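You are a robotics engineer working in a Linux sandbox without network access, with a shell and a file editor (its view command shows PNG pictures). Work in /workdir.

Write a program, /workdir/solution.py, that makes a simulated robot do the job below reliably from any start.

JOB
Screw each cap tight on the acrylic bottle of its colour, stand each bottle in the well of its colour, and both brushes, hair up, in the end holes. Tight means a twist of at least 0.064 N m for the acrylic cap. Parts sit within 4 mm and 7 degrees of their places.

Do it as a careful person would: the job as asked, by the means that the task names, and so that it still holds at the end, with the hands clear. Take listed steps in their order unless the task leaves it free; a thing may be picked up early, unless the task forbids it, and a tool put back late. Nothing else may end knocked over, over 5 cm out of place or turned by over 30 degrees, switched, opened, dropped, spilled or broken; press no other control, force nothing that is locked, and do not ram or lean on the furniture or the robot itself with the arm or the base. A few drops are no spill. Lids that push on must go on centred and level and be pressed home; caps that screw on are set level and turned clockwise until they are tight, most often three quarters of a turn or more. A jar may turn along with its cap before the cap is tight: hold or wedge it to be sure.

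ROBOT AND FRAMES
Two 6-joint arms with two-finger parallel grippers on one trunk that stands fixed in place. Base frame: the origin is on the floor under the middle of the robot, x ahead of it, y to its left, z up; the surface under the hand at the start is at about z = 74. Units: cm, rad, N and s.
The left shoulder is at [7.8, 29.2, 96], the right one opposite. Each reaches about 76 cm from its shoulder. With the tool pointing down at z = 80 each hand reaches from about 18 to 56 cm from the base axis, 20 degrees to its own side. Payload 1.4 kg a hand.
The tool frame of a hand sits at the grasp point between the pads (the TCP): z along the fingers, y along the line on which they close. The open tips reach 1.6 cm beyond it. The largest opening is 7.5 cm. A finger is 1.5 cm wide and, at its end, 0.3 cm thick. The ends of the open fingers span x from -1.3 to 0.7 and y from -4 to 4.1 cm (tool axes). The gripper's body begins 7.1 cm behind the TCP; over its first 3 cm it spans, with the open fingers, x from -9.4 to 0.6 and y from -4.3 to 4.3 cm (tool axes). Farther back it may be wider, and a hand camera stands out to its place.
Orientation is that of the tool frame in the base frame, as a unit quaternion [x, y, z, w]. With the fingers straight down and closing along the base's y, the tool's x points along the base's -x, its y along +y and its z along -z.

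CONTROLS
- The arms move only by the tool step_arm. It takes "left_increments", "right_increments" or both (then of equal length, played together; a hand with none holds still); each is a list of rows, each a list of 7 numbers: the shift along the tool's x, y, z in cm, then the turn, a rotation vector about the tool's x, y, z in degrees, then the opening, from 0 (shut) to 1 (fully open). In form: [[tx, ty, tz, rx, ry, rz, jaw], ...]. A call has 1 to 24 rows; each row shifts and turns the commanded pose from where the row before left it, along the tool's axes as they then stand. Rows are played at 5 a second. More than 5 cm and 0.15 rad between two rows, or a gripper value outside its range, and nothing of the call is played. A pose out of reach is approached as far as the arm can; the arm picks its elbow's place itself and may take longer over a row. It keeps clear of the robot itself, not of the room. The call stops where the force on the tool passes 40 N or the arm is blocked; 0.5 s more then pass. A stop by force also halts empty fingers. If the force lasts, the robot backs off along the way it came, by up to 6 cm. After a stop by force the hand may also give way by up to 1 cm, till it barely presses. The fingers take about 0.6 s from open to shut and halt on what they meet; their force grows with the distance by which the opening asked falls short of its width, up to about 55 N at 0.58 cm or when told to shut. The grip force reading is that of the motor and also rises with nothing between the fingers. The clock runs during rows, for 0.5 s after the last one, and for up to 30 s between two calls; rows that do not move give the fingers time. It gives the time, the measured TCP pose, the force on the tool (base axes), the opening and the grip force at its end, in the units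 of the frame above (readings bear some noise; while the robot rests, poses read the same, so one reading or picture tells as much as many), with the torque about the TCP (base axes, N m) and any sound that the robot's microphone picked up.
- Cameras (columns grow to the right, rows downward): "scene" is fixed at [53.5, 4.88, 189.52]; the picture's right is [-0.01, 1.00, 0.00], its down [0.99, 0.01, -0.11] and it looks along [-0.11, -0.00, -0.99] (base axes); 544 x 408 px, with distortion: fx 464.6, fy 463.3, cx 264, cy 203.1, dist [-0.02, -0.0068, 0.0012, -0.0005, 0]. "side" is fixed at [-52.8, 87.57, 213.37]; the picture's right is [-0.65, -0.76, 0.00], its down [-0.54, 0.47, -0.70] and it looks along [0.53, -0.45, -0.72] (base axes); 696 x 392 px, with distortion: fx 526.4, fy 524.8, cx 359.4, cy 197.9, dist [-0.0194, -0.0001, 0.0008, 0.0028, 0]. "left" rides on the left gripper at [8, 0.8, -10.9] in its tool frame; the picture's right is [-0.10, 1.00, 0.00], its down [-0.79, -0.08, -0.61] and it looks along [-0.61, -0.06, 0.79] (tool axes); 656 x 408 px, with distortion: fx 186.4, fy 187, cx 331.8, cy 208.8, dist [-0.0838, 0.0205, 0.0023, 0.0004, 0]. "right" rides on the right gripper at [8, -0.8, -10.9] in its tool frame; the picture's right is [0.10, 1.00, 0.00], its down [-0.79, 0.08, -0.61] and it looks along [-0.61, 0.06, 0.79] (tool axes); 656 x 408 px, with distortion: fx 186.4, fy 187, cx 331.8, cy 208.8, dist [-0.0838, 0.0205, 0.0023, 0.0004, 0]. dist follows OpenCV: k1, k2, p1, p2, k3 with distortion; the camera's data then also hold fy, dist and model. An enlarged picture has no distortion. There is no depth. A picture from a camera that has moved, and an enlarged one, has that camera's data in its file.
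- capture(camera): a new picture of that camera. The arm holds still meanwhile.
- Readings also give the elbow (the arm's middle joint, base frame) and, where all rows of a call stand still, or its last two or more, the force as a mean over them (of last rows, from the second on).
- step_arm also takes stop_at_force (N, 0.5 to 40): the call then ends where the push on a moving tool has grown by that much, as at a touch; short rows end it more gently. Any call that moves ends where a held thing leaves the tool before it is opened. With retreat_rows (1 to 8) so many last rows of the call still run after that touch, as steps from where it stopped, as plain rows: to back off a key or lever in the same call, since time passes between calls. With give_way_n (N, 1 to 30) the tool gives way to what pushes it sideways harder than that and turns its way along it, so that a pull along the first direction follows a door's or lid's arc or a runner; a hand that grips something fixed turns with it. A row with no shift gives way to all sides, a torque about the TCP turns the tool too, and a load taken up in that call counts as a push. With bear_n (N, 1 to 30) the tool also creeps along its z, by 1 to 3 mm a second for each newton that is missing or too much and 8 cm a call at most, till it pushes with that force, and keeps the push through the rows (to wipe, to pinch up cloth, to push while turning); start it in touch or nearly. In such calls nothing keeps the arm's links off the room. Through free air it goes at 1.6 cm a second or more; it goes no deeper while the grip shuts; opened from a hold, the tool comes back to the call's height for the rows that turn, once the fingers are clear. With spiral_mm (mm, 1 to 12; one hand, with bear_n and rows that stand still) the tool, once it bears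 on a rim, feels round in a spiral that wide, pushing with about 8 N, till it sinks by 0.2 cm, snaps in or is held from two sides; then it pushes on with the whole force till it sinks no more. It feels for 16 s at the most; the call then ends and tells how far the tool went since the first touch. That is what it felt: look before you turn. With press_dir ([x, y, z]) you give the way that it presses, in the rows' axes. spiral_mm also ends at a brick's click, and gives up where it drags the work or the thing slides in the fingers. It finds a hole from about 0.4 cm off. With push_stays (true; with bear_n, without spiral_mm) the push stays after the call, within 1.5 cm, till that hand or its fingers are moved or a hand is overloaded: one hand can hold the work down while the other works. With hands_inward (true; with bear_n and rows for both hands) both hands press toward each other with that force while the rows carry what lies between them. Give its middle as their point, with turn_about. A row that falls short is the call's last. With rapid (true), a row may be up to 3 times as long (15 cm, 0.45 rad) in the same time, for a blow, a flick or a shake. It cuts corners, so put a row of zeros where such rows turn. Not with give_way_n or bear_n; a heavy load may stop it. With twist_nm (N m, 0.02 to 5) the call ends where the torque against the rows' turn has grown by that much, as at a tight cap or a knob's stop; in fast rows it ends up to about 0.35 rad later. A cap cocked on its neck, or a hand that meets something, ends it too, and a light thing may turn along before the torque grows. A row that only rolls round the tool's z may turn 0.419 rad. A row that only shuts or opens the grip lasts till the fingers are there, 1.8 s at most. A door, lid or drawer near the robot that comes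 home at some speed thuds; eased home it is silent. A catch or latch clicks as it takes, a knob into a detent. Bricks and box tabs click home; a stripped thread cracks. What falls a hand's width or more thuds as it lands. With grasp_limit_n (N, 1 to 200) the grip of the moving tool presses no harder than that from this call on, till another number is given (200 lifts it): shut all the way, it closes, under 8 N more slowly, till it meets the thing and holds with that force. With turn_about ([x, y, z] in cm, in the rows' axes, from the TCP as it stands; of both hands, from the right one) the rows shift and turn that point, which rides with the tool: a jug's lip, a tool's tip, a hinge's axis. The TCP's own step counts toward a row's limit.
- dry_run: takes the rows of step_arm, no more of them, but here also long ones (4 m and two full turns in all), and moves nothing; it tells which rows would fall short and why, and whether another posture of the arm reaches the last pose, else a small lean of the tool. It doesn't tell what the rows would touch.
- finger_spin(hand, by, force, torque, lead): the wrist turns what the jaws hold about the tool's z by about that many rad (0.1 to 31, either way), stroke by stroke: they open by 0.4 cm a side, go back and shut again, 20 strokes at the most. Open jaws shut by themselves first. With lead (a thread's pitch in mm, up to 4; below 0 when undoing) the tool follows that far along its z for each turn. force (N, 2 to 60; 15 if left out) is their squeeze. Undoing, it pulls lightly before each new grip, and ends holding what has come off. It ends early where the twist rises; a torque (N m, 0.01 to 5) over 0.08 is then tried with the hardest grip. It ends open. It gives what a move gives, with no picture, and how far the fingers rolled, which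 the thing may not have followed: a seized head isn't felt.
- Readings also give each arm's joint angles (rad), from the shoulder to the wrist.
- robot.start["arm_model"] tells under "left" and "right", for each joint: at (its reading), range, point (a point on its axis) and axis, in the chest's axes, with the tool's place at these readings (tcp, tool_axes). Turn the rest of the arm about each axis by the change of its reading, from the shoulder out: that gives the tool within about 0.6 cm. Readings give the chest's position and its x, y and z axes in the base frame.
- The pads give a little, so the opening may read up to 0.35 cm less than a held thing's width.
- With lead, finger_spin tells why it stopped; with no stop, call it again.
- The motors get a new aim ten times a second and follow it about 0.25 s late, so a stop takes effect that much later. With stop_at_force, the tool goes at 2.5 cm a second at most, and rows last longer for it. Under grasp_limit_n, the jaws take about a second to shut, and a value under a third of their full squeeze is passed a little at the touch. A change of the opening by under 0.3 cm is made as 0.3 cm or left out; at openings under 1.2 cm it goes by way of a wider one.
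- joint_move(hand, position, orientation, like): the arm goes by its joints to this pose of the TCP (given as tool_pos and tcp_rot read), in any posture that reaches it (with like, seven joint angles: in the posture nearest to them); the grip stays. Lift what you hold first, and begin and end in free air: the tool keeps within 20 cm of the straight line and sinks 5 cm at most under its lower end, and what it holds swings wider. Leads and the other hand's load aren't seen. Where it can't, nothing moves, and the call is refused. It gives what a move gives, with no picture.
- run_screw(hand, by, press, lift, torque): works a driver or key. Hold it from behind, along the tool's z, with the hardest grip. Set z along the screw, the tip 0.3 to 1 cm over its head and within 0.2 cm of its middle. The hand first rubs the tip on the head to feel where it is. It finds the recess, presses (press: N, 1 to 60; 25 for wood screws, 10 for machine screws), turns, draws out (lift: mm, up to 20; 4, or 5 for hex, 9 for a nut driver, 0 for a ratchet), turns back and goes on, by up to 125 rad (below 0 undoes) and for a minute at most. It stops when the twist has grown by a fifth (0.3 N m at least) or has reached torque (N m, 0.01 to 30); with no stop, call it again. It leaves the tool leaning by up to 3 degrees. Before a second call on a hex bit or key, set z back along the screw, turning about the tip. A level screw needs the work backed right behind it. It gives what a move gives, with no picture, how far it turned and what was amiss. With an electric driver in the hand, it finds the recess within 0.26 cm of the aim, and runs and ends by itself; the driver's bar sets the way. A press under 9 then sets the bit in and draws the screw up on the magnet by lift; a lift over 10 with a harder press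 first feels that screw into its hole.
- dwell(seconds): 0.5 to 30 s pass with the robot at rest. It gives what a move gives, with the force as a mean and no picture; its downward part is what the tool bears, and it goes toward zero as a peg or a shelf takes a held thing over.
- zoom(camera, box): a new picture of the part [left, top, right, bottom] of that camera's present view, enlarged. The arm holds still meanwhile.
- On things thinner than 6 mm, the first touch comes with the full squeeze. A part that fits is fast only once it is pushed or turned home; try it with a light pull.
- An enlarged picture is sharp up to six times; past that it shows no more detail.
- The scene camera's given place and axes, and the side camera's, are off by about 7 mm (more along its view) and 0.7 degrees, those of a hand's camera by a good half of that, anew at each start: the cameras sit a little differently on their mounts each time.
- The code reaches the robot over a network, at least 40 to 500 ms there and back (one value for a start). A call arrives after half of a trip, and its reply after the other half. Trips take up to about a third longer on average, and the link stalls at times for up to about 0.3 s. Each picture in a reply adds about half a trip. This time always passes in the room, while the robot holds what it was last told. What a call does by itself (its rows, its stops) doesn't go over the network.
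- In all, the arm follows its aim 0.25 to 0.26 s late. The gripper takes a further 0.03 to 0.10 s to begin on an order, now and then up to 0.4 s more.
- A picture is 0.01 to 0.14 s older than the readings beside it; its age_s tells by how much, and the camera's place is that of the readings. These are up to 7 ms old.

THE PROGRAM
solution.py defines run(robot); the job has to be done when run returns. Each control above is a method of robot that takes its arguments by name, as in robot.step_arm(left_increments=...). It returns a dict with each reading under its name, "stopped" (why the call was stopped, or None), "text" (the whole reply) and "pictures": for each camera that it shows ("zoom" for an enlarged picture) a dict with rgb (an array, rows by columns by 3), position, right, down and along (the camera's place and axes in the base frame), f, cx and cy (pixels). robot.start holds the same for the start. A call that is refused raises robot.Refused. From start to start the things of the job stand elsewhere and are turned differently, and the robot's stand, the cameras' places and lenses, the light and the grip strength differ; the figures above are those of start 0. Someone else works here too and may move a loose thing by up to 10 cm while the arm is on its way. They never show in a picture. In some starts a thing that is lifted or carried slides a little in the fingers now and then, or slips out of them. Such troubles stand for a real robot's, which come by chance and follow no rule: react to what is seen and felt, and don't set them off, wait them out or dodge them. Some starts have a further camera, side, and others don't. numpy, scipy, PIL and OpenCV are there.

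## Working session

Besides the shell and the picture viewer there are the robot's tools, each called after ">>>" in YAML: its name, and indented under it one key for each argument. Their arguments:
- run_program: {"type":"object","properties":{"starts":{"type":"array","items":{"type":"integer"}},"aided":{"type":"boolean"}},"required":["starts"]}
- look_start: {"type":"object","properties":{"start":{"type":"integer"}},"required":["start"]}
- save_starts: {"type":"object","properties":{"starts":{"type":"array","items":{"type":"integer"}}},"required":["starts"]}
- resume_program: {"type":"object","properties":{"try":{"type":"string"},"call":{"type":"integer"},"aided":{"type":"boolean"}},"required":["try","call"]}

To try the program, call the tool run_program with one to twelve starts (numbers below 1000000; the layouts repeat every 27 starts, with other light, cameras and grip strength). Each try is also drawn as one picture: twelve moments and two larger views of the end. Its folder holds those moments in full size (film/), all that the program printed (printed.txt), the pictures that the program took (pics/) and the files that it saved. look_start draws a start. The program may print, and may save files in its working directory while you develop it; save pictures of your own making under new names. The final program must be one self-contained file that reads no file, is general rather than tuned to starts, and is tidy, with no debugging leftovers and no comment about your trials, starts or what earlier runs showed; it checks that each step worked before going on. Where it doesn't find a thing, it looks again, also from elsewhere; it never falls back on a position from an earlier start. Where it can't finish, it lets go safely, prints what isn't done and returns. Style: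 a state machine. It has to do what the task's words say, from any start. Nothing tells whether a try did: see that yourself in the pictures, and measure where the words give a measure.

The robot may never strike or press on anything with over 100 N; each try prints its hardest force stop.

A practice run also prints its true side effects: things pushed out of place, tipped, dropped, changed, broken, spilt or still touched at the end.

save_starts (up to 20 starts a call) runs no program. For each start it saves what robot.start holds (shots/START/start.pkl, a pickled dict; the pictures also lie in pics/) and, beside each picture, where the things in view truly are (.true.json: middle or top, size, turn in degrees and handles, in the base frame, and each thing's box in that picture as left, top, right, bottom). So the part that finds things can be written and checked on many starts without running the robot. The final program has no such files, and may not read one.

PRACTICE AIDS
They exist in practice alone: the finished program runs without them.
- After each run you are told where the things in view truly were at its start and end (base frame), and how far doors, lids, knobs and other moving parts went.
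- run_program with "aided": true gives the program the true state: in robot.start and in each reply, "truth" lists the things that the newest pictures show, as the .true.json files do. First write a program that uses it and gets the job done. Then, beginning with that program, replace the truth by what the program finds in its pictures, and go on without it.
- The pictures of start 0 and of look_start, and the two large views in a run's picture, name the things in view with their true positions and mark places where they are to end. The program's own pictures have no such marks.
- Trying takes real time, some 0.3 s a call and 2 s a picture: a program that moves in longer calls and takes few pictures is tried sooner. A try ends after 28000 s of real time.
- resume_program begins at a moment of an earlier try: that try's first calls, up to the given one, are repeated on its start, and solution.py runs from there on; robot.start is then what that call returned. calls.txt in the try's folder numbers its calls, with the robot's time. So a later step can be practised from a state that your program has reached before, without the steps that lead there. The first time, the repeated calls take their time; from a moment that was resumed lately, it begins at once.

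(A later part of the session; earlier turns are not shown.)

>>> run_program:
  starts: [2,1,5,9,13,26]
  aided: true

```text
start 2: the program ran to its end; ended at 959 s after 494 calls; force stops 0; side effects: none; picture: runs/020_start2/film.png
truly, at the start (base frame, cm): acrylic bottle middle [57.5, -4.3, 79.0], turned 109.0 degrees; acrylic bottle middle [40.7, 41.3, 79.0], turned -31.0 degrees; acrylic bottle middle [30.7, -35.0, 79.0], turned -47.0 degrees; acrylic bottle middle [33.7, 27.5, 79.0], turned 140.0 degrees; acrylic bottle middle [50.5, 33.1, 79.0], turned 89.0 degrees; shader brush middle [31.0, 3.3, 76.3], turned -1.0 degrees; shader brush middle [35.8, 3.3, 76.3], turned -1.0 degrees; acrylic cap middle [32.1, -11.0, 75.6], turned -27.0 degrees; acrylic cap middle [39.5, -31.0, 75.6], turned 132.0 degrees; acrylic cap middle [56.4, 19.0, 75.6], turned -172.0 degrees; acrylic cap middle [32.8, -17.4, 75.6], turned 142.0 degrees; acrylic cap middle [41.4, -19.4, 75.6], turned 103.0 degrees; paint stand middle [47.6, 3.0, 77.9], turned -90.0 degrees; painting board middle [43.0, 3.0, 75.1], turned -90.0 degrees
truly, at the end (base frame, cm): acrylic bottle middle [57.5, -4.3, 79.0], turned 109.0 degrees; acrylic bottle middle [40.7, 41.3, 79.0], turned -31.0 degrees; acrylic bottle middle [30.7, -35.0, 79.0], turned -47.0 degrees; acrylic bottle middle [33.7, 27.5, 79.0], turned 140.0 degrees; acrylic bottle middle [47.9, -7.7, 79.6], turned -53.0 degrees; shader brush middle [31.0, 3.3, 76.3], turned -1.0 degrees; shader brush middle [35.8, 3.3, 76.3], turned -1.0 degrees; acrylic cap middle [42.2, -21.1, 75.6], turned -42.0 degrees; acrylic cap middle [39.5, -31.0, 75.6], turned 132.0 degrees; acrylic cap middle [56.4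, 19.0, 75.6], turned -172.0 degrees; acrylic cap middle [34.4, -23.0, 75.6], turned 127.0 degrees; acrylic cap middle [47.9, -7.7, 84.0], turned -13.0 degrees
PLACE: the cap of well 1 doesn't go into its place
Not done: the cap on the bottle of well 2 is not tight.
Not done: the cap on the bottle of well 3 is not tight.
Not done: the cap on the bottle of well 4 is not tight.
Not done: the cap on the bottle of well 5 is not tight.
Not done: the bottle of well 2 is not in its place.
Not done: the bottle of well 3 is not in its place.
Not done: the bottle of well 4 is not in its place.
Not done: the bottle of well 5 is not in its place.
Not done: a brush is not in its place.
Not done: a brush is not in its place.
calls 494 t 959.2 cpu 137

start 1: the program ran to its end; ended at 1268 s after 627 calls; force stops 0; side effects: none; picture: runs/020_start1/film.png
truly, at the start (base frame, cm): acrylic bottle middle [28.8, -26.7, 79.0], turned 78.0 degrees; acrylic bottle middle [40.6, 17.3, 79.0], turned -66.0 degrees; acrylic bottle middle [54.8, -22.6, 79.0], turned -35.0 degrees; acrylic bottle middle [35.3, 37.7, 79.0], turned 142.0 degrees; acrylic bottle middle [30.9, 28.3, 79.0], turned 83.0 degrees; shader brush middle [31.0, 3.3, 76.3], turned -1.0 degrees; shader brush middle [35.8, 3.3, 76.3], turned -1.0 degrees; acrylic cap middle [45.7, 22.7, 75.6], turned 104.0 degrees; acrylic cap middle [60.0, 1.3, 75.5], turned -79.0 degrees; acrylic cap middle [45.2, 29.4, 75.6], turned 102.0 degrees; acrylic cap middle [26.0, -0.1, 75.5], turned 169.0 degrees; acrylic cap middle [48.7, -27.1, 75.6], turned 96.0 degrees; painting board middle [43.0, 3.0, 75.1], turned -90.0 degrees; paint stand middle [47.6, 3.0, 77.9], turned -90.0 degrees
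truly, at the end (base frame, cm): acrylic bottle middle [28.8, -26.7, 79.0], turned 78.0 degrees; acrylic bottle middle [35.8, 27.6, 79.0], turned 91.0 degrees; acrylic bottle middle [54.8, -22.6, 79.0], turned -35.0 degrees; acrylic bottle middle [35.3, 37.7, 79.0], turned 142.0 degrees; acrylic bottle middle [47.9, -7.9, 79.6], turned -74.0 degrees; shader brush middle [31.0, 3.3, 76.3], turned -1.0 degrees; shader brush middle [35.8, 3.3, 76.3], turned -1.0 degrees; acrylic cap middle [41.8, 34.8, 75.6], turned 28.0 degrees; acrylic cap middle [60.0, 1.3, 75.5], turned -79.0 degrees; acrylic cap middle [45.2, 29.4, 75.6], turned 102.0 degrees; acrylic cap middle [33.4, -19.3, 75.6], turned 127.0 degrees; acrylic cap middle [47.9, -7.9, 84.0], turned -179.0 degrees
PLACE: the bottle of well 4 is not to be seen in the fingers
PLACE: the bottle of well 4 is not to be seen in the fingers
PLACE: the cap of well 5 is not to be seen in the fingers
RECOVER: the cap of well 5 is not to be seen in the fingers
PLACE: the cap of well 5 is not to be seen in the fingers
RECOVER: the left arm can't reach that far
Not done: the cap on the bottle of well 2 is not tight.
Not done: the cap on the bottle of well 3 is not tight.
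Not done: the cap on the bottle of well 4 is not tight.
Not done: the cap on the bottle of well 5 is not tight.
Not done: the bottle of well 2 is not in its place.
Not done: the bottle of well 3 is not in its place.
Not done: the bottle of well 4 is not in its place.
Not done: the bottle of well 5 is not in its place.
Not done: a brush is not in its place.
Not done: a brush is not in its place.
calls 627 t 1267.4 cpu 172

start 5: the program ran to its end; ended at 1306 s after 692 calls; force stops 0; side effects: none; picture: runs/020_start5/film.png
truly, at the start (base frame, cm): acrylic bottle middle [54.4, -15.8, 79.0], turned -151.0 degrees; acrylic bottle middle [29.6, 10.1, 79.0], turned -1.0 degrees; acrylic bottle middle [47.2, -30.7, 79.0], turned -180.0 degrees; acrylic bottle middle [49.6, 31.7, 79.0], turned 144.0 degrees; acrylic bottle middle [56.1, 17.7, 79.0], turned 4.0 degrees; shader brush middle [31.0, -6.7, 76.3], turned -1.0 degrees; shader brush middle [35.8, -6.7, 76.3], turned -1.0 degrees; acrylic cap middle [55.5, 1.8, 75.6], turned 170.0 degrees; acrylic cap middle [49.7, -41.6, 75.6], turned 175.0 degrees; acrylic cap middle [47.5, 15.8, 75.6], turned 122.0 degrees; acrylic cap middle [48.4, -35.5, 75.6], turned -106.0 degrees; acrylic cap middle [39.8, -47.7, 75.5], turned 85.0 degrees; painting board middle [43.0, -7.0, 75.1], turned -90.0 degrees; paint stand middle [47.6, -7.0, 77.9], turned -90.0 degrees
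truly, at the end (base frame, cm): acrylic bottle middle [39.9, -37.0, 79.0], turned 119.0 degrees; acrylic bottle middle [33.6, -28.9, 79.0], turned -61.0 degrees; acrylic bottle middle [47.2, -30.7, 79.0], turned -180.0 degrees; acrylic bottle middle [49.6, 31.7, 79.0], turned 144.0 degrees; acrylic bottle middle [48.0, -17.8, 79.6], turned -105.0 degrees; shader brush middle [31.0, -6.7, 76.3], turned -1.0 degrees; shader brush middle [35.8, -6.7, 76.3], turned -1.0 degrees; acrylic cap middle [37.8, 16.9, 75.6], turned -160.0 degrees; acrylic cap middle [49.7, -41.6, 75.6], turned 175.0 degrees; acrylic cap middle [47.5, 15.8, 75.6], turned 122.0 degrees; acrylic cap middle [48.4, -35.5, 75.6], turned -106.0 degrees; acrylic cap middle [48.0, -17.8, 84.0], turned 75.0 degrees
PLACE: the left arm was stopped: stopped in row 5 (left hand): the held thing left the tool; the commanded pose is now the measured one
PLACE: the right arm was stopped: stopped in row 13 (right hand): the held thing left the tool; the commanded pose is now the measured one
PLACE: the bottle of well 1 is not to be seen in the fingers
Not done: the cap on the bottle of well 2 is not tight.
Not done: the cap on the bottle of well 3 is not tight.
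Not done: the cap on the bottle of well 4 is not tight.
Not done: the cap on the bottle of well 5 is not tight.
Not done: the bottle of well 2 is not in its place.
Not done: the bottle of well 3 is not in its place.
Not done: the bottle of well 4 is not in its place.
Not done: the bottle of well 5 is not in its place.
Not done: a brush is not in its place.
Not done: a brush is not in its place.
calls 692 t 1305.5 cpu 166

start 9: the program ran to its end; ended at 1281 s after 607 calls; force stops 0; side effects: acrylic green cap on the floor; picture: runs/020_start9/film.png
truly, at the start (base frame, cm): acrylic bottle middle [37.0, -26.0, 79.0], turned -41.0 degrees; acrylic bottle middle [24.3, 26.7, 79.0], turned 70.0 degrees; acrylic bottle middle [26.2, -30.2, 79.0], turned 30.0 degrees; acrylic bottle middle [43.4, 43.7, 79.0], turned 76.0 degrees; acrylic bottle middle [26.2, 47.7, 79.0], turned 82.0 degrees; shader brush middle [26.0, 8.3, 76.3], turned -1.0 degrees; shader brush middle [30.8, 8.3, 76.3], turned -1.0 degrees; acrylic cap middle [35.3, 10.2, 75.6], turned -168.0 degrees; acrylic cap middle [52.0, -4.1, 75.6], turned 43.0 degrees; acrylic cap middle [39.9, 38.0, 75.6], turned -96.0 degrees; acrylic cap middle [35.0, -31.7, 75.6], turned -19.0 degrees; acrylic cap middle [33.9, -12.3, 75.6], turned -85.0 degrees; paint stand middle [42.6, 8.0, 77.9], turned -90.0 degrees; painting board middle [38.0, 8.0, 75.1], turned -90.0 degrees
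truly, at the end (base frame, cm): acrylic bottle middle [37.0, -26.0, 79.0], turned -42.0 degrees; acrylic bottle middle [32.9, 43.8, 76.3], turned 179.0 degrees; acrylic bottle middle [26.2, -30.2, 79.0], turned 30.0 degrees; acrylic bottle middle [43.4, 43.7, 79.0], turned 76.0 degrees; acrylic bottle middle [28.8, 35.7, 79.0], turned 53.0 degrees; shader brush middle [26.0, 8.3, 76.3], turned -1.0 degrees; shader brush middle [30.8, 8.3, 76.3], turned -1.0 degrees; acrylic cap middle [28.9, -14.0, 75.6], turned 72.0 degrees; acrylic cap middle [52.0, -4.1, 75.6], turned 43.0 degrees; acrylic cap middle [39.9, 38.0, 75.6], turned -96.0 degrees; acrylic cap middle [35.0, -31.7, 75.6], turned -19.0 degrees; acrylic cap middle [48.3, 29.7, 1.4], turned 88.0 degrees
PICK: the bottle of well 4 is not to be seen where it should be
PLACE: the left arm was stopped: stopped in row 5 (left hand): the held thing left the tool; the commanded pose is now the measured one
Not done: the cap on the bottle of well 1 is not tight.
Not done: the cap on the bottle of well 2 is not tight.
Not done: the cap on the bottle of well 3 is not tight.
Not done: the cap on the bottle of well 4 is not tight.
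Not done: the cap on the bottle of well 5 is not tight.
Not done: the bottle of well 1 is not in its place.
Not done: the bottle of well 2 is not in its place.
Not done: the bottle of well 3 is not in its place.
Not done: the bottle of well 4 is not in its place.
Not done: the bottle of well 5 is not in its place.
Not done: a brush is not in its place.
Not done: a brush is not in its place.
calls 607 t 1280.5 cpu 175

start 13: the program crashed; ended at 689 s after 357 calls; force stops 0; side effects: none; picture: runs/020_start13/film.png
truly, at the start (base frame, cm): acrylic bottle middle [50.1, -35.7, 79.0], turned 160.0 degrees; acrylic bottle middle [32.6, 14.7, 79.0], turned 75.0 degrees; acrylic bottle middle [36.6, -28.4, 79.0], turned -54.0 degrees; acrylic bottle middle [43.8, 37.4, 79.0], turned -106.0 degrees; acrylic bottle middle [38.1, 23.2, 79.0], turned 17.0 degrees; shader brush middle [36.0, -1.7, 76.3], turned -1.0 degrees; shader brush middle [40.8, -1.7, 76.3], turned -1.0 degrees; acrylic cap middle [37.0, 35.7, 75.6], turned 8.0 degrees; acrylic cap middle [63.2, -20.3, 75.6], turned 51.0 degrees; acrylic cap middle [38.5, 18.1, 75.6], turned -7.0 degrees; acrylic cap middle [39.6, -19.2, 75.6], turned 50.0 degrees; acrylic cap middle [31.0, -10.6, 75.5], turned -49.0 degrees; painting board middle [48.0, -2.0, 75.1], turned -90.0 degrees; paint stand middle [52.6, -2.0, 77.9], turned -90.0 degrees
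truly, at the end (base frame, cm): acrylic bottle middle [50.1, -35.7, 79.0], turned 160.0 degrees; acrylic bottle middle [5.7, 18.5, 6.3], turned -113.0 degrees; acrylic bottle middle [36.6, -28.4, 79.0], turned -54.0 degrees; acrylic bottle middle [43.8, 37.4, 79.0], turned -106.0 degrees; acrylic bottle middle [37.4, 24.2, 79.0], turned 22.0 degrees; shader brush middle [36.0, -1.8, 76.3], turned -1.0 degrees; shader brush middle [40.8, -1.8, 76.3], turned -1.0 degrees; acrylic cap middle [37.0, 35.7, 75.6], turned 8.0 degrees; acrylic cap middle [63.2, -20.3, 75.6], turned 51.0 degrees; acrylic cap middle [38.5, 18.1, 75.6], turned -7.0 degrees; acrylic cap middle [39.6, -19.2, 75.6], turned 50.0 degrees; acrylic cap middle [37.4, 24.2, 83.4], turned 127.0 degrees
PLACE: the cap of well 1 is not to be seen where it should be
PLACE: the cap of well 4 is no longer where it was
calls 357 t 688.8 cpu 42
Traceback (most recent call last):
  File "solution.py", line 2086, in run
    try: _J[0].run()
         ~~~~~~~~~^^
  File "solution.py", line 1833, in run
    self.state = getattr(self, self.state.name.lower())()
                 ~~~~~~~~~~~~~~~~~~~~~~~~~~~~~~~~~~~~~~^^
  File "solution.py", line 2062, in g
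    try: return f(job)
                ~^^^^^
  File "solution.py", line 2010, in g
    r=f(*a,**k)
  File "solution.py", line 1861, in survey
    self.worker.survey(views)
    ~~~~~~~~~~~~~~~~~~^^^^^^^
  File "solution.py", line 1612, in survey
    search(scene, near, self.rng, True)
    ~~~~~~^^^^^^^^^^^^^^^^^^^^^^^^^^^^^
  File "solution.py", line 1470, in search
    for point in vivid_spots(scene, views, height):
                 ~~~~~~~~~~~^^^^^^^^^^^^^^^^^^^^^^
  File "solution.py", line 1419, in vivid_spots
    chart = cv2.GaussianBlur((votes / count).reshape(len(xs), len(ys)), (0, 0), 1.5 if height < 4 else 3.0)
                             ^^^^^^^^^^^^^^^^^^^^^^^
AttributeError: 'float' object has no attribute 'reshape'

start 26: the program ran to its end; ended at 1629 s after 781 calls; force stops 0; side effects: none; picture: runs/020_start26/film.png
truly, at the start (base frame, cm): acrylic bottle middle [43.6, -27.5, 79.0], turned -93.0 degrees; acrylic bottle middle [50.3, 5.3, 79.0], turned 89.0 degrees; acrylic bottle middle [21.8, -33.0, 79.0], turned -98.0 degrees; acrylic bottle middle [52.2, 21.5, 79.0], turned 31.0 degrees; acrylic bottle middle [60.7, -11.0, 79.0], turned -40.0 degrees; shader brush middle [34.8, -1.9, 76.3], turned -46.0 degrees; shader brush middle [38.2, -5.3, 76.3], turned -46.0 degrees; acrylic cap middle [36.8, 6.1, 75.6], turned -114.0 degrees; acrylic cap middle [19.2, -15.3, 75.6], turned 154.0 degrees; acrylic cap middle [63.9, 9.6, 75.6], turned 166.0 degrees; acrylic cap middle [25.2, -24.6, 75.6], turned 113.0 degrees; acrylic cap middle [41.4, -34.1, 75.6], turned 92.0 degrees; paint stand middle [46.4, -13.9, 77.9], turned -135.0 degrees; painting board middle [43.1, -10.6, 75.1], turned -135.0 degrees; paint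 stand leaflet middle [67.1, -28.5, 87.3], turned -136.0 degrees
truly, at the end (base frame, cm): acrylic bottle middle [43.6, -27.5, 79.0], turned -93.0 degrees; acrylic bottle middle [53.8, 12.7, 79.0], turned 105.0 degrees; acrylic bottle middle [21.7, -32.9, 79.0], turned -98.0 degrees; acrylic bottle middle [52.2, 21.5, 79.0], turned 31.0 degrees; acrylic bottle middle [39.0, -21.9, 79.6], turned -59.0 degrees; shader brush middle [34.8, -1.9, 76.3], turned -46.0 degrees; shader brush middle [38.2, -5.3, 76.3], turned -46.0 degrees; acrylic cap middle [29.6, -36.7, 75.6], turned 171.0 degrees; acrylic cap middle [19.1, -15.3, 75.6], turned 154.0 degrees; acrylic cap middle [63.9, 9.6, 75.6], turned 166.0 degrees; acrylic cap middle [25.1, -24.6, 75.6], turned 113.0 degrees; acrylic cap middle [39.0, -21.9, 84.0], turned 29.0 degrees
PICK: the cap of well 4 is not to be seen where it should be
PICK: the cap of well 4 is not to be seen where it should be
PICK: the cap of well 4 is not to be seen where it should be
PICK: the cap of well 4 is not to be seen where it should be
PICK: the cap of well 4 is not to be seen where it should be
PICK: the cap of well 4 is not to be seen where it should be
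PICK: the cap of well 4 is not to be seen where it should be
PICK: the cap of well 4 is not to be seen where it should be
PICK: the cap of well 4 is not to be seen where it should be
PICK: the cap of well 4 is not to be seen where it should be
PICK: the cap of well 4 is not to be seen where it should be
Not done: the cap on the bottle of well 2 is not tight.
Not done: the cap on the bottle of well 3 is not tight.
Not done: the cap on the bottle of well 4 is not tight.
Not done: the cap on the bottle of well 5 is not tight.
Not done: the bottle of well 2 is not in its place.
Not done: the bottle of well 3 is not in its place.
Not done: the bottle of well 4 is not in its place.
Not done: the bottle of well 5 is not in its place.
Not done: a brush is not in its place.
Not done: a brush is not in its place.
calls 781 t 1629.0 cpu 209
```

```bash
cd /workdir; cat > dev/lg.sh <<'P'
#!/bin/bash
# lg.sh run [from-call [to-call]] : compact log
awk -v a=${2:-0} -v b=${3:-99999} '/^[A-Z]+ call/{on=($3>=a && $3<b)} on' /workdir/runs/$1/log.txt | grep -v "^      the \|^      a brush\|^   cal " | cut -c1-${W:-170}
P
chmod +x dev/lg.sh; dev/lg.sh 020_start2 | head -130
```

```text
START call 0 t 0 cpu 0 
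      stand #6 (array([-0.61, -0.26, -0.  ]), np.float64(0.98))
SURVEY call 48 t 108 cpu 5 
      stand #51 (array([ 0.  ,  0.  , -0.02]), np.float64(0.0))
CHOOSE call 81 t 157 cpu 17 
PICK call 81 t 157 cpu 19 the cap of well 1 left cost 3.49 lean 34 held -35 from [ 41.22 -19.36  75.63] -> [49.35 33.29 82.93] ONTO
      fit #87 cap L2.12 sp 0.25 share 0.83 n 40 paint 0.86 d [ 0.17 -0.03  0.14] err [ 0.19 -0.02  0.2 ] tilt 0.4/0
      settle 0.08/0.09 n89
      closed gap 2.69 off [ 0.12 -0.11  0.08]
PLACE call 90 t 184 cpu 19 
      fit #93 cap L2.12 sp 0.10 share 0.93 n 27 paint 0.40 d [0.06 0.05 0.01] err [ 0.08 -0.16  0.09] tilt 0.6/0
      fit #93 cap L2.12 sp 0.50 share 0.96 n 27 paint 0.42 d [ 0.22  0.08 -0.05] err [ 0.24 -0.13  0.02] tilt 1.4/0
    load [0.3  0.05 1.13] [-0.58 -0.   -0.81] slid 0.08
      fit #95 cap L2.12 sp 0.10 share 0.93 n 28 paint 0.66 d [0.05 0.05 0.04] err [ 0.13 -0.05  0.01] tilt 0.7/0
      fit #95 cap L2.12 sp 0.50 share 0.93 n 28 paint 0.66 d [0.09 0.05 0.03] err [ 0.17 -0.04 -0.01] tilt 0.5/0
    load [0.23 0.09 1.12] [-0.58 -0.   -0.81] slid 0.08
      fit #95 bottle L8.82 sp 0.25 share 0.71 n 51 paint 0.86 d [-0.01 -0.06  0.04] err [-0.06 -0.06  0.05] tilt 0.2/0
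      settle 0.09/0.07 n99
      down push 0: off [0.18 0.01 0.21] F [-5.2  0.5  4.7]
      down push 7: off [0.44 0.06 0.24] F [-1.2 -0.4 10.8]
      fit #103 cap L2.12 sp 0.10 share 0.97 n 30 paint 0.68 d [ 0.    0.03 -0.04] err [ 0.16 -0.02  0.14] tilt 0.1/1
      fit #103 cap L2.12 sp 0.50 share 0.97 n 30 paint 0.68 d [ 0.02  0.03 -0.05] err [ 0.17 -0.02  0.13] tilt 0.2/1
    load [0.25 0.12 1.16] [-0.58  0.   -0.82] slid 0.05
      fit #103 bottle L8.82 sp 0.25 share 0.77 n 57 paint 0.86 d [0.15 0.04 0.09] err [ 0.08 -0.02  0.09] tilt 0.5/0
      settle 0.03/0.07 n109
      down push 0: off [-0.02  0.11  0.14] F [-0.7  0.7  4.2]
      down push 7: off [0.42 0.07 0.18] F [0.5 0.8 8.2]
      fit #113 cap L2.12 sp 0.10 share 0.97 n 29 paint 0.65 d [ 0.01 -0.02  0.01] err [ 0.15 -0.07  0.05] tilt 0.1/1
      fit #113 cap L2.12 sp 0.50 share 0.97 n 29 paint 0.66 d [ 0.01 -0.03  0.  ] err [ 0.15 -0.07  0.05] tilt 0.1/1
    load [0.24 0.1  1.16] [-0.58  0.   -0.82] slid 0.03
      fit #113 bottle L8.82 sp 0.25 share 0.72 n 53 paint 0.86 d [-0.09 -0.06  0.1 ] err [ 0.03 -0.07  0.1 ] tilt 0.4/0
      settle 0.06/0.07 n115
      down push 0: off [-0.01  0.05  0.13] F [-2.5 -0.1  3.5]
      down push 7: off [0.33 0.02 0.2 ] F [-1.7 -0.1  8.9]
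      fit #119 cap L2.12 sp 0.10 share 0.97 n 28 paint 0.71 d [-0.    0.01 -0.01] err [ 0.08 -0.05  0.05] tilt 0.0/1
      fit #119 cap L2.12 sp 0.50 share 0.84 n 26 paint 0.74 d [ 0.18 -0.02 -0.11] err [ 0.27 -0.08 -0.05] tilt 4.1/1
    load [0.25 0.11 1.17] [-0.58  0.   -0.82] slid 0.02
      fit #119 bottle L8.82 sp 0.25 share 0.77 n 57 paint 0.86 d [0.05 0.02 0.09] err [ 0.06 -0.05  0.09] tilt 0.3/0
      settle 0.07/0.07 n123
      down push 0: off [-0.    0.04  0.12] F [ 0.2 -0.5  4.3]
      down push 7: off [0.4  0.04 0.2 ] F [-5.   0.3  8.1]
  !!! Trouble("the cap of well 1 doesn't go into its place") 
RECOVER call 126 t 231 cpu 20 
      fit #129 cap L2.12 sp 0.10 share 0.97 n 30 paint 0.77 d [-0.02  0.02 -0.05] err [ 0.22 -0.14  0.15] tilt 1.3/1
      fit #129 cap L2.12 sp 0.50 share 0.90 n 28 paint 0.79 d [-0.01 -0.02 -0.07] err [ 0.23 -0.18  0.12] tilt 0.6/1
    load [0.3  0.1  1.19] [-0.58  0.   -0.81] slid 0.06
      fit #131 cap L2.12 sp 0.10 share 0.88 n 28 paint 0.86 d [-0.02  0.13  0.05] err [ 0.1  -0.15  0.15] tilt 1.0/1
      fit #131 cap L2.12 sp 0.50 share 0.83 n 29 paint 0.86 d [ 0.04 -0.01 -0.03] err [ 0.16 -0.29  0.07] tilt 2.4/1
    load [0.38 0.14 1.08] [-0.57  0.   -0.82] slid 0.15
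      settle 0.07/0.07 n134
      down push 0: off [ 0.02 -0.05  0.25] F [-2.1  1.7  6.6]
      fit #138 cap L2.12 sp 0.25 share 0.86 n 42 paint 0.86 d [ 0.21 -0.05  0.29] err [ 0.24 -0.14  0.35] tilt 0.1/0
    placed the cap of well 1 [ 41.42 -19.4   74.89]  ([41.4, -19.3, 75.6], 88.0, 0) None
SURVEY call 138 t 249 cpu 21 
      stand #141 (array([-0., -0., -0.]), np.float64(-0.0))
CHOOSE call 171 t 300 cpu 30 
PICK call 171 t 300 cpu 32 the cap of well 1 left cost 4.36 lean 34 held -35 from [ 41.15 -19.37  75.63] -> [49.43 33.28 82.93] ONTO
      fit #177 cap L2.12 sp 0.25 share 0.81 n 39 paint 0.86 d [ 0.13 -0.05  0.12] err [ 0.1  -0.13  0.18] tilt 0.3/0
      settle 0.06/0.09 n179
      closed gap 2.67 off [-0.03  0.04  0.05]
PLACE call 180 t 324 cpu 32 
      fit #183 cap L2.12 sp 0.10 share 1.00 n 28 paint 0.35 d [0.05 0.02 0.01] err [ 0.19 -0.12  0.04] tilt 0.9/0
      fit #183 cap L2.12 sp 0.50 share 1.00 n 28 paint 0.38 d [ 0.16  0.03 -0.04] err [ 0.3  -0.11 -0.01] tilt 1.7/0
    load [0.11 0.02 1.23] [-0.58 -0.   -0.82] slid 0.07
      fit #185 cap L2.12 sp 0.10 share 0.90 n 26 paint 0.61 d [0.05 0.09 0.05] err [ 0.18 -0.08 -0.02] tilt 0.7/0
      fit #185 cap L2.12 sp 0.50 share 0.96 n 27 paint 0.62 d [0.07 0.1  0.04] err [ 0.2  -0.07 -0.03] tilt 0.5/0
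    load [0.04 0.11 1.22] [-0.58  0.   -0.82] slid 0.11
      fit #185 bottle L8.82 sp 0.25 share 0.74 n 53 paint 0.86 d [-0.06 -0.03  0.04] err [-0.12 -0.05  0.04] tilt 0.0/0
      settle 0.09/0.07 n188
      down push 0: off [0.2  0.06 0.11] F [-1.8  0.6  3.9]
      down push 7: off [ 0.4  -0.11  0.13] F [-2.3  0.7 11.1]
      fit #193 bottle L8.82 sp 0.25 share 0.62 n 45 paint 0.86 d [0.16 0.11 0.02] err [0.04 0.06 0.02] tilt 1.1/0
      fit #193 bottle L10.45 sp 0.25 share 0.83 n 70 paint 0.90 d [ 0.46  0.15 -0.01] err [ 0.36  0.11 -0.01] tilt 1.9/0
      fit #193 bottle L10.25 sp 0.25 share 0.85 n 69 paint 0.90 d [0.48 0.14 0.13] err [0.36 0.09 0.13] tilt 0.6/0
      fit #193 bottle L10.05 sp 0.25 share 0.78 n 62 paint 0.90 d [0.41 0.14 0.31] err [0.28 0.1  0.31] tilt 0.6/0
      fit #193 bottle L9.85 sp 0.25 share 0.71 n 59 paint 0.60 d [0.09 0.15 0.05] err [-0.02  0.1   0.05] tilt 1.4/0
    placed the bottle of well 1 [49.88 33.4  74.73]  ([50.6, 33.1, 84.0], 130.0, 0) ([50.6, 33.1, 79.0], 90.0, 0)
CHOOSE call 193 t 342 cpu 33 
TIGHTEN call 193 t 342 cpu 33 the bottle of well 1
      fit #198 bottle L10.45 sp 0.25 share 0.90 n 73 paint 0.90 d [-0.42 -0.14 -0.  ] err [-0.02 -0.03  0.  ] tilt 0.3/0
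      fit #198 bottle L10.25 sp 0.25 share 0.81 n 67 paint 0.90 d [-0.41 -0.13  0.09] err [-0.02 -0.02  0.1 ] tilt 0.6/0
      fit #198 bottle L10.05 sp 0.25 share 0.81 n 67 paint 0.90 d [-0.42 -0.04  0.18] err [-0.02  0.07  0.18] tilt 0.5/0
      fit #198 bottle L9.85 sp 0.25 share 0.70 n 58 paint 0.90 d [-0.42 -0.05  0.1 ] err [-0.02  0.05  0.1 ] tilt 1.6/0
      settle 0.11/0.09 n202
      closed gap 2.65 off [-0.07 -0.09  0.01]
    stroke 150 of 150 stopped False ([50.6, 33.1, 84.0], 130.0, 0) ([50.6, 33.1, 79.0], 90.0, 0)
      fit #210 bottle L10.45 sp 0.25 share 0.88 n 70 paint 0.90 d [-0.02  0.21  0.02] err [0.04 0.18 0.02] tilt 0.4/0
      fit #210 bottle L10.25 sp 0.25 share 0.79 n 65 paint 0.90 d [-0.02  0.24  0.11] err [0.04 0.2  0.11] tilt 0.1/0
      fit #210 bottle L10.05 sp 0.25 share 0.74 n 61 paint 0.90 d [-0.    0.27  0.14] err [0.05 0.23 0.14] tilt 0.6/0
      fit #210 bottle L9.85 sp 0.25 share 0.67 n 55 paint 0.90 d [0.02 0.33 0.25] err [0.08 0.29 0.25] tilt 0.4/0
      settle 0.10/0.09 n213
      closed gap 2.62 off [0.05 0.04 0.05]
    stroke 149 of 150 stopped False ([50.5, 33.1, 83.8], -20.0, 0) ([50.5, 33.1, 79.0], 88.0, 0)
      fit #221 bottle L10.45 sp 0.25 share 0.90 n 72 paint 0.90 d [-0.03  0.1  -0.06] err [ 0.12  0.12 -0.06] tilt 0.5/0
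      fit #221 bottle L10.25 sp 0.25 share 0.88 n 72 paint 0.90 d [-0.03  0.12  0.05] err [0.12 0.13 0.05] tilt 0.2/0
      fit #221 bottle L10.05 sp 0.25 share 0.76 n 62 paint 0.90 d [-0.02  0.17  0.12] err [0.12 0.18 0.12] tilt 0.1/0
      fit #221 bottle L9.85 sp 0.25 share 0.70 n 57 paint 0.90 d [0.   0.21 0.15] err [0.15 0.22 0.15] tilt 0.5/0
      settle 0.06/0.09 n223
      closed gap 2.63 off [ 0.06 -0.06  0.01]
    stroke 150 of 150 stopped False ([50.4, 33.3, 83.7], -170.0, 0) ([50.4, 33.3, 79.0], 85.0, 0)
      fit #231 bottle L10.45 sp 0.25 share 0.79 n 65 paint 0.90 d [ 0.28  0.14 -0.12] err [ 0.11  0.2  -0.12] tilt 0.7/0
      fit #231 bottle L10.25 sp 0.25 share 0.83 n 70 paint 0.90 d [ 0.28  0.19 -0.03] err [ 0.1   0.25 -0.03] tilt 0.5/0
      fit #231 bottle L10.05 sp 0.25 share 0.77 n 65 paint 0.90 d [0.28 0.23 0.07] err [0.1  0.29 0.07] tilt 0.3/0
      fit #231 bottle L9.85 sp 0.25 share 0.80 n 67 paint 0.90 d [0.29 0.19 0.18] err [0.11 0.24 0.18] tilt 0.6/0
      settle 0.02/0.09 n234
      closed gap 2.65 off [0.05 0.06 0.04]
    stroke 59 of 60 stopped False ([50.7, 33.4, 83.6], 39.0, 0) ([50.7, 33.4, 79.0], 82.0, 0)
      fit #241 bottle L10.45 sp 0.25 share 0.78 n 62 paint 0.90 d [-0.21  0.21 -0.16] err [ 0.1   0.12 -0.15] tilt 0.6/0
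      fit #241 bottle L10.25 sp 0.25 share 0.88 n 71 paint 0.90 d [-0.21  0.26 -0.05] err [ 0.09  0.16 -0.05] tilt 0.6/0
      fit #241 bottle L10.05 sp 0.25 share 0.90 n 75 paint 0.90 d [-0.21  0.27  0.05] err [0.1  0.16 0.05] tilt 0.1/0
      fit #241 bottle L9.85 sp 0.25 share 0.77 n 64 paint 0.90 d [-0.2   0.31  0.15] err [0.11 0.2  0.16] tilt 0.1/0
      settle 0.07/0.09 n244
      closed gap 2.62 off [-0.    0.02  0.03]
    stroke 49 of 50 stopped False ([50.5, 33.8, 83.6], -21.0, 0) ([50.5, 33.8, 79.0], 81.0, 0)
      fit #251 bottle L10.45 sp 0.25 share 0.79 n 63 paint 0.90 d [ 0.02  0.1  -0.16] err [ 0.11  0.17 -0.15] tilt 0.5/0
      fit #251 bottle L10.25 sp 0.25 share 0.80 n 66 paint 0.90 d [ 0.02  0.15 -0.05] err [ 0.11  0.23 -0.05] tilt 0.5/0
      fit #251 bottle L10.05 sp 0.25 share 0.82 n 67 paint 0.90 d [0.02 0.17 0.05] err [0.12 0.23 0.05] tilt 0.0/0
      fit #251 bottle L9.85 sp 0.25 share 0.74 n 61 paint 0.90 d [0.04 0.21 0.18] err [0.13 0.28 0.19] tilt 0.1/0
      settle 0.07/0.09 n252
      closed gap 2.66 off [0.04 0.06 0.04]
    stroke 100 of 100 stopped False ([50.5, 33.9, 83.5], -71.0, 0) ([50.5, 33.9, 79.0], 80.0, 0)
      fit #259 bottle L10.45 sp 0.25 share 0.77 n 62 paint 0.90 d [ 0.08  0.06 -0.2 ] err [ 0.11  0.1  -0.2 ] tilt 0.8/0
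      fit #259 bottle L10.25 sp 0.25 share 0.78 n 65 paint 0.90 d [ 0.09  0.08 -0.1 ] err [ 0.11  0.13 -0.1 ] tilt 0.5/0
      fit #259 bottle L10.05 sp 0.25 share 0.84 n 70 paint 0.90 d [ 0.09  0.11 -0.04] err [ 0.11  0.15 -0.04] tilt 0.1/0
      fit #259 bottle L9.85 sp 0.25 share 0.80 n 66 paint 0.90 d [0.09 0.18 0.07] err [0.11 0.22 0.07] tilt 0.2/0
      settle 0.13/0.09 n265
      closed gap 2.62 off [-0.02  0.06  0.06]
   [call 268 step_arm stopped: stopped in row 21 (left hand): the torque grew by the amount asked; the commanded pose is now the measured one]
   [call 268 {'stopped in row 21 (left hand)': 'the torque grew by the amount asked; the commanded pose is now the measured one'}]
    stroke 128 of 150 stopped True ([50.6, 34.1, 83.4], -172.0, 0) ([50.6, 34.1, 79.0], 77.0, 0)
```

```bash
cd /workdir; for s in 2 1 5 9 13 26; do echo == $s; grep "^PICK\|!!!\|placed\|^TIGHTEN\|^SURVEY" runs/020_start$s/log.txt | cut -c1-150 | head -32; done
```

```text
== 2
SURVEY call 48 t 108 cpu 5 
PICK call 81 t 157 cpu 19 the cap of well 1 left cost 3.49 lean 34 held -35 from [ 41.22 -19.36  75.63] -> [49.35 33.29 82.93] ONTO
  !!! Trouble("the cap of well 1 doesn't go into its place") 
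    placed the cap of well 1 [ 41.42 -19.4   74.89]  ([41.4, -19.3, 75.6], 88.0, 0) None
SURVEY call 138 t 249 cpu 21 
PICK call 171 t 300 cpu 32 the cap of well 1 left cost 4.36 lean 34 held -35 from [ 41.15 -19.37  75.63] -> [49.43 33.28 82.93] ONTO
    placed the bottle of well 1 [49.88 33.4  74.73]  ([50.6, 33.1, 84.0], 130.0, 0) ([50.6, 33.1, 79.0], 90.0, 0)
TIGHTEN call 193 t 342 cpu 33 the bottle of well 1
PICK call 282 t 514 cpu 37 the bottle of well 1 left cost 2.14 lean 25 held -25 from [48.79 34.47 79.58] -> [47.58 -7.65 75.2 ] 
    placed the bottle of well 1 [47.49 -7.63 75.43] home ([47.9, -7.7, 79.6], -53.0, 0) None
PICK call 308 t 552 cpu 53 the cap of well 5 right cost 2.99 lean 4 held -5 from [ 31.77 -11.15  75.64] -> [ 41.81 -20.95  74.6 ] 
    placed the cap of well 5 [ 42.05 -21.06  74.6 ]  ([42.2, -21.1, 75.6], -42.0, 0) None
PICK call 330 t 605 cpu 67 the cap of well 2 right cost 2.90 lean 4 held -5 from [ 32.59 -17.52  75.64] -> [ 33.84 -23.09  74.6 ] 
    placed the cap of well 2 [ 34.12 -23.18  74.68]  ([34.4, -23.0, 75.6], 127.0, 0) None
SURVEY call 360 t 678 cpu 83 
SURVEY call 403 t 766 cpu 101 
SURVEY call 447 t 855 cpu 118 
== 1
SURVEY call 48 t 117 cpu 5 
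PICK call 81 t 171 cpu 19 the cap of well 1 right cost 3.76 lean 1 held 0 from [ 49.12 -26.17  75.65] -> [ 34.56 -13.9   74.6 ] 
    placed the cap of well 1 [ 34.4  -13.93  74.58]  ([33.8, -15.0, 75.6], 173.0, 0) None
PICK call 100 t 220 cpu 20 the cap of well 1 left cost 2.02 lean 5 held 5 from [ 34.4  -13.93  75.64] -> [31.93 29.41 82.92] ONTO
    placed the bottle of well 1 [32.5  29.54 74.65]  ([31.4, 28.3, 84.0], -22.0, 0) ([31.4, 28.3, 79.0], 83.0, 0)
TIGHTEN call 132 t 280 cpu 21 the bottle of well 1
PICK call 237 t 464 cpu 26 the bottle of well 1 left cost 2.44 lean 25 held -25 from [32.76 28.92 79.45] -> [48.64 -6.85 75.2 ] 
    placed the bottle of well 1 [48.66 -6.83 75.43] home ([47.9, -7.9, 79.6], -74.0, 0) None
PICK call 263 t 504 cpu 41 the cap of well 2 right cost 3.58 lean 5 held -5 from [26.69  1.04 75.33] -> [ 34.51 -17.89  74.6 ] 
    placed the cap of well 2 [ 33.93 -18.28  74.54]  ([33.4, -19.3, 75.6], 127.0, 0) None
PICK call 285 t 562 cpu 58 the bottle of well 4 left cost 12.70 lean 20 held 20 from [41.47 18.35 79.  ] -> [37.03 28.08 74.6 ] 
  !!! Trouble('the bottle of well 4 is not to be seen in the fingers') 
    placed the bottle of well 4 [41.93 18.99 74.65]  ([40.9, 18.1, 79.0], -42.0, 0) None
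SURVEY call 313 t 629 cpu 60 
PICK call 346 t 681 cpu 81 the bottle of well 4 left cost 12.82 lean 20 held 20 from [41.88 19.18 79.  ] -> [37.03 28.08 74.6 ] 
  !!! Trouble('the bottle of well 4 is not to be seen in the fingers') 
    placed the bottle of well 4 [42.07 20.16 74.65]  ([41.2, 19.2, 79.0], 3.0, 0) None
SURVEY call 372 t 742 cpu 83 
PICK call 405 t 795 cpu 101 the bottle of well 4 left cost 13.90 lean 20 held 20 from [42.11 20.19 79.05] -> [37.03 28.08 74.6 ] 
    placed the bottle of well 4 [36.99 28.63 74.58]  ([35.8, 27.6, 79.0], 91.0, 0) None
PICK call 426 t 850 cpu 112 the cap of well 5 left cost 16.55 lean 20 held 20 from [46.66 23.74 75.65] -> [43.12 36.01 74.6 ] 
  !!! Trouble('the cap of well 5 is not to be seen in the fingers') 
  !!! Trouble('the cap of well 5 is not to be seen in the fingers') 
    placed the cap of well 5 [46.52 23.71 74.59]  ([45.4, 22.6, 75.6], 103.0, 0) None
SURVEY call 449 t 898 cpu 114 
PICK call 482 t 950 cpu 129 the cap of well 5 left cost 16.31 lean 20 held 20 from [46.41 23.59 75.68] -> [43.12 36.01 74.6 ] 
  !!! Trouble('the cap of well 5 is not to be seen in the fingers') 
  !!! Trouble("the left arm can't reach that far") 
SURVEY call 495 t 988 cpu 129 
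SURVEY call 537 t 1076 cpu 143 
SURVEY call 581 t 1168 cpu 158 
== 5
SURVEY call 46 t 108 cpu 5 
PICK call 79 t 158 cpu 18 the bottle of well 1 left cost 1.64 lean 15 held -15 from [56.56 17.89 79.  ] -> [40.45 21.13 74.6 ] 
  !!! Trouble('the left arm was stopped: stopped in row 5 (left hand): the held thing left the tool; the commanded pose is now the measured one') 
SURVEY call 97 t 195 cpu 18 
PICK call 130 t 243 cpu 26 the bottle of well 1 left cost 1.75 lean 20 held -20 from [57.5  17.73 79.04] -> [40.45 21.13 74.6 ] 
    placed the bottle of well 1 [40.2  21.34 74.62]  ([39.8, 21.1, 79.0], -2.0, 0) None
PICK call 147 t 274 cpu 29 the cap of well 1 right cost 1.74 lean 0 held 0 from [ 40.49 -47.55  75.61] -> [ 34.6  -24.89  74.6 ] 
    placed the cap of well 1 [ 34.83 -25.24  74.59]  ([34.1, -25.3, 75.6], 133.0, 0) None
PICK call 172 t 315 cpu 32 the cap of well 1 left cost 3.59 lean 35 held -35 from [ 34.8  -25.25  75.65] -> [40.14 21.33 82.95] ONTO
    placed the bottle of well 1 [40.61 21.11 74.59]  ([40.0, 21.0, 84.0], 178.0, 0) ([40.0, 21.0, 79.0], -2.0, 0)
TIGHTEN call 194 t 358 cpu 34 the bottle of well 1
PICK call 284 t 517 cpu 39 the bottle of well 1 right cost 3.21 lean 35 held -35 from [39.17 21.34 79.53] -> [ 48.58 -17.65  75.2 ] 
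  !!! Trouble('the right arm was stopped: stopped in row 13 (right hand): the held thing left the tool; the commanded pose is now the measured one') 
SURVEY call 307 t 563 cpu 40 
PICK call 339 t 609 cpu 53 the bottle of well 1 right cost 7.99 lean 25 held -115 from [ 39.36 -24.79  76.32] -> [ 34.64 -29.97  76.35] LYING
    placed the bottle of well 1 [ 34.54 -29.84  76.29]  ([33.9, -34.4, 76.4], -180.0, 90) None
PICK call 358 t 654 cpu 55 the bottle of well 1 right cost 5.39 lean 29 held -60 from [ 34.58 -34.77  76.35] -> [ 48.58 -17.65  75.2 ] 
  !!! Trouble('the bottle of well 1 is not to be seen in the fingers') 
    placed the bottle of well 1 [ 34.65 -29.9   76.45]  ([34.0, -34.3, 76.4], -180.0, 90) None
SURVEY call 408 t 729 cpu 58 
PICK call 440 t 772 cpu 64 the bottle of well 1 right cost 5.54 lean 34 held -55 from [ 34.56 -34.67  76.36] -> [ 40.64 -36.87  74.6 ] 
    placed the bottle of well 1 [ 40.64 -36.95  74.58]  ([40.0, -37.2, 79.0], -135.0, 0) None
PICK call 460 t 811 cpu 65 the bottle of well 1 right cost 2.12 lean 10 held -10 from [ 40.64 -36.93  79.5 ] -> [ 48.58 -17.65  75.2 ] 
    placed the bottle of well 1 [ 48.77 -17.76  75.23] home ([48.0, -17.8, 79.6], -105.0, 0) None
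PICK call 479 t 839 cpu 82 the bottle of well 4 right cost 1.71 lean 5 held -5 from [29.99 10.26 78.99] -> [ 34.62 -28.89  74.6 ] 
    placed the bottle of well 4 [ 34.52 -28.7   74.65]  ([33.6, -28.9, 79.0], -61.0, 0) None
PICK call 505 t 891 cpu 97 the bottle of well 5 right cost 2.59 lean 5 held -5 from [ 54.87 -15.62  79.07] -> [ 40.64 -36.87  74.6 ] 
    placed the bottle of well 5 [ 40.75 -36.78  74.77]  ([39.9, -37.0, 79.0], 119.0, 0) None
PICK call 524 t 933 cpu 112 the cap of well 5 right cost 33.27 lean 30 held -30 from [55.99  1.98 75.67] -> [38.46 17.12 74.6 ] 
    placed the cap of well 5 [38.63 17.28 74.81]  ([37.8, 16.9, 75.6], -160.0, 0) None
SURVEY call 554 t 1013 cpu 122 
SURVEY call 599 t 1105 cpu 136 
== 9
SURVEY call 46 t 114 cpu 5 
PICK call 78 t 170 cpu 18 the bottle of well 1 left cost 1.39 lean 0 held 0 from [25.92 46.6  79.02] -> [28.76 34.9  74.6 ] 
    placed the bottle of well 1 [28.71 34.77 74.72]  ([28.8, 35.7, 79.0], 53.0, 0) None
PICK call 96 t 211 cpu 19 the cap of well 1 left cost 1.85 lean 1 held 0 from [ 33.9  -13.41  75.64] -> [28.51 34.67 83.05] ONTO
    placed the bottle of well 1 [28.74 34.77 74.67]  ([39.9, 38.0, 75.6], -96.0, 0) ([28.8, 35.7, 79.0], 53.0, 0)
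PICK call 127 t 264 cpu 36 the cap of well 5 right cost 3.43 lean 5 held -5 from [35.25  9.15 75.65] -> [ 28.99 -15.1   74.6 ] 
    placed the cap of well 5 [ 28.96 -15.04  74.55]  ([28.9, -14.0, 75.6], 72.0, 0) None
PICK call 150 t 328 cpu 52 the bottle of well 4 left cost 12.24 lean 20 held 20 from [24.07 25.55 78.98] -> [34.78 30.93 74.6 ] 
  !!! Trouble('the bottle of well 4 is not to be seen where it should be') 
SURVEY call 158 t 360 cpu 53 
SURVEY call 196 t 433 cpu 62 
SURVEY call 235 t 507 cpu 69 
PICK call 274 t 579 cpu 87 the bottle of well 4 left cost 12.25 lean 20 held 20 from [24.11 25.55 79.  ] -> [34.78 30.93 74.6 ] 
  !!! Trouble('the left arm was stopped: stopped in row 5 (left hand): the held thing left the tool; the commanded pose is now the measured one') 
SURVEY call 290 t 621 cpu 88 
SURVEY call 341 t 718 cpu 97 
SURVEY call 385 t 807 cpu 106 
PICK call 424 t 882 cpu 123 the bottle of well 4 left cost 9.50 lean 5 held -95 from [31.16 23.83 76.34] -> [32.81 29.33 76.35] LYING
    placed the bottle of well 4 [32.79 29.58 76.36]  ([32.9, 26.0, 76.3], 0.0, 90) None
PICK call 442 t 928 cpu 135 the bottle of well 4 left cost 9.03 lean 26 held -115 from [32.81 25.17 76.41] -> [32.73 38.51 76.35] LYING
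    placed the bottle of well 4 [32.54 38.14 76.47]  ([32.9, 43.8, 76.3], 179.0, 90) None
SURVEY call 472 t 1010 cpu 145 
SURVEY call 518 t 1095 cpu 152 
SURVEY call 557 t 1168 cpu 158 
== 13
SURVEY call 50 t 126 cpu 6 
PICK call 83 t 180 cpu 17 the cap of well 1 right cost 1.78 lean 0 held 0 from [31.24 -9.92 75.57] -> [ 45.16 -25.44  74.6 ] 
  !!! Trouble('the cap of well 1 is not to be seen where it should be') 
SURVEY call 105 t 232 cpu 18 
PICK call 138 t 284 cpu 26 the cap of well 1 right cost 4.60 lean 41 held -40 from [ 45.65 -25.66  75.69] -> [38.84 23.78 82.86] ONTO
    placed the bottle of well 1 [38.93 24.12 74.75]  ([38.1, 23.0, 84.0], 121.0, 0) ([38.1, 23.0, 79.0], 17.0, 0)
TIGHTEN call 164 t 336 cpu 27 the bottle of well 1
PICK call 271 t 529 cpu 33 the bottle of well 1 right cost 3.35 lean 40 held -40 from [37.93 24.73 79.42] -> [ 53.29 -12.32  75.2 ] 
  !!! Trouble('the cap of well 4 is no longer where it was') 
    placed the bottle of well 1 [38.17 25.01 74.79]  ([37.4, 24.2, 79.0], 22.0, 0) None
SURVEY call 305 t 593 cpu 34 
  !!! AttributeError("'float' object has no attribute 'reshape'") Traceback (most recent call last):
== 26
SURVEY call 47 t 110 cpu 6 
PICK call 88 t 191 cpu 19 the bottle of well 1 right cost 1.80 lean 25 held -25 from [60.01 -9.83 79.01] -> [ 31.49 -32.26  74.6 ] 
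    placed the bottle of well 1 [ 31.45 -31.94  74.56]  ([32.4, -33.8, 79.0], -10.0, 0) None
PICK call 117 t 251 cpu 23 the cap of well 1 right cost 2.98 lean 20 held -20 from [ 40.43 -32.56  75.78] -> [ 31.39 -32.11  82.89] ONTO
    placed the bottle of well 1 [ 31.52 -32.13  74.59]  ([32.6, -33.7, 84.0], 78.0, 0) ([32.6, -33.7, 79.0], -10.0, 0)
TIGHTEN call 137 t 281 cpu 24 the bottle of well 1
PICK call 243 t 465 cpu 29 the bottle of well 1 right cost 1.43 lean 1 held 0 from [ 30.53 -32.03  79.45] -> [ 38.19 -20.2   75.2 ] 
    placed the bottle of well 1 [ 38.27 -20.16  75.23] home ([39.0, -21.9, 79.6], -59.0, 0) None
PICK call 265 t 497 cpu 41 the cap of well 5 right cost 3.44 lean 9 held -5 from [36.48  7.72 75.7 ] -> [ 28.61 -35.04  74.6 ] 
    placed the cap of well 5 [ 28.64 -35.16  74.53]  ([29.6, -36.7, 75.6], 171.0, 0) None
PICK call 282 t 534 cpu 51 the bottle of well 4 left cost 13.38 lean 20 held 20 from [49.88  6.75 79.03] -> [53.46 14.06 74.6 ] 
    placed the bottle of well 4 [53.54 13.99 74.68]  ([53.8, 12.7, 79.0], 105.0, 0) None
PICK call 312 t 591 cpu 63 the cap of well 4 left cost 17.92 lean 20 held 20 from [ 18.4  -13.43  75.64] -> [ 19.01 -16.49  74.6 ] 
  !!! Trouble('the cap of well 4 is not to be seen where it should be') 
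SURVEY call 319 t 613 cpu 63 
PICK call 358 t 694 cpu 78 the cap of well 4 left cost 17.73 lean 20 held 20 from [ 18.39 -13.41  75.67] -> [ 19.01 -16.49  74.6 ] 
  !!! Trouble('the cap of well 4 is not to be seen where it should be') 
SURVEY call 365 t 718 cpu 78 
PICK call 403 t 792 cpu 92 the cap of well 4 left cost 18.03 lean 20 held 20 from [ 18.43 -13.46  75.64] -> [ 19.01 -16.49  74.6 ] 
  !!! Trouble('the cap of well 4 is not to be seen where it should be') 
SURVEY call 410 t 816 cpu 92 
PICK call 449 t 893 cpu 105 the cap of well 4 left cost 18.16 lean 20 held 20 from [ 18.37 -13.42  75.61] -> [ 19.01 -16.49  74.6 ] 
  !!! Trouble('the cap of well 4 is not to be seen where it should be') 
SURVEY call 456 t 916 cpu 105 
PICK call 496 t 995 cpu 119 the cap of well 4 left cost 18.16 lean 20 held 20 from [ 18.42 -13.43  75.6 ] -> [ 19.01 -16.49  74.6 ] 
  !!! Trouble('the cap of well 4 is not to be seen where it should be') 
SURVEY call 503 t 1018 cpu 120 
PICK call 542 t 1094 cpu 134 the cap of well 4 left cost 17.87 lean 20 held 20 from [ 18.43 -13.42  75.68] -> [ 19.01 -16.49  74.6 ] 
  !!! Trouble('the cap of well 4 is not to be seen where it should be') 
SURVEY call 548 t 1116 cpu 134 
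PICK call 586 t 1189 cpu 148 the cap of well 4 left cost 18.00 lean 20 held 20 from [ 18.44 -13.43  75.66] -> [ 19.01 -16.49  74.6 ] 
  !!! Trouble('the cap of well 4 is not to be seen where it should be') 
```

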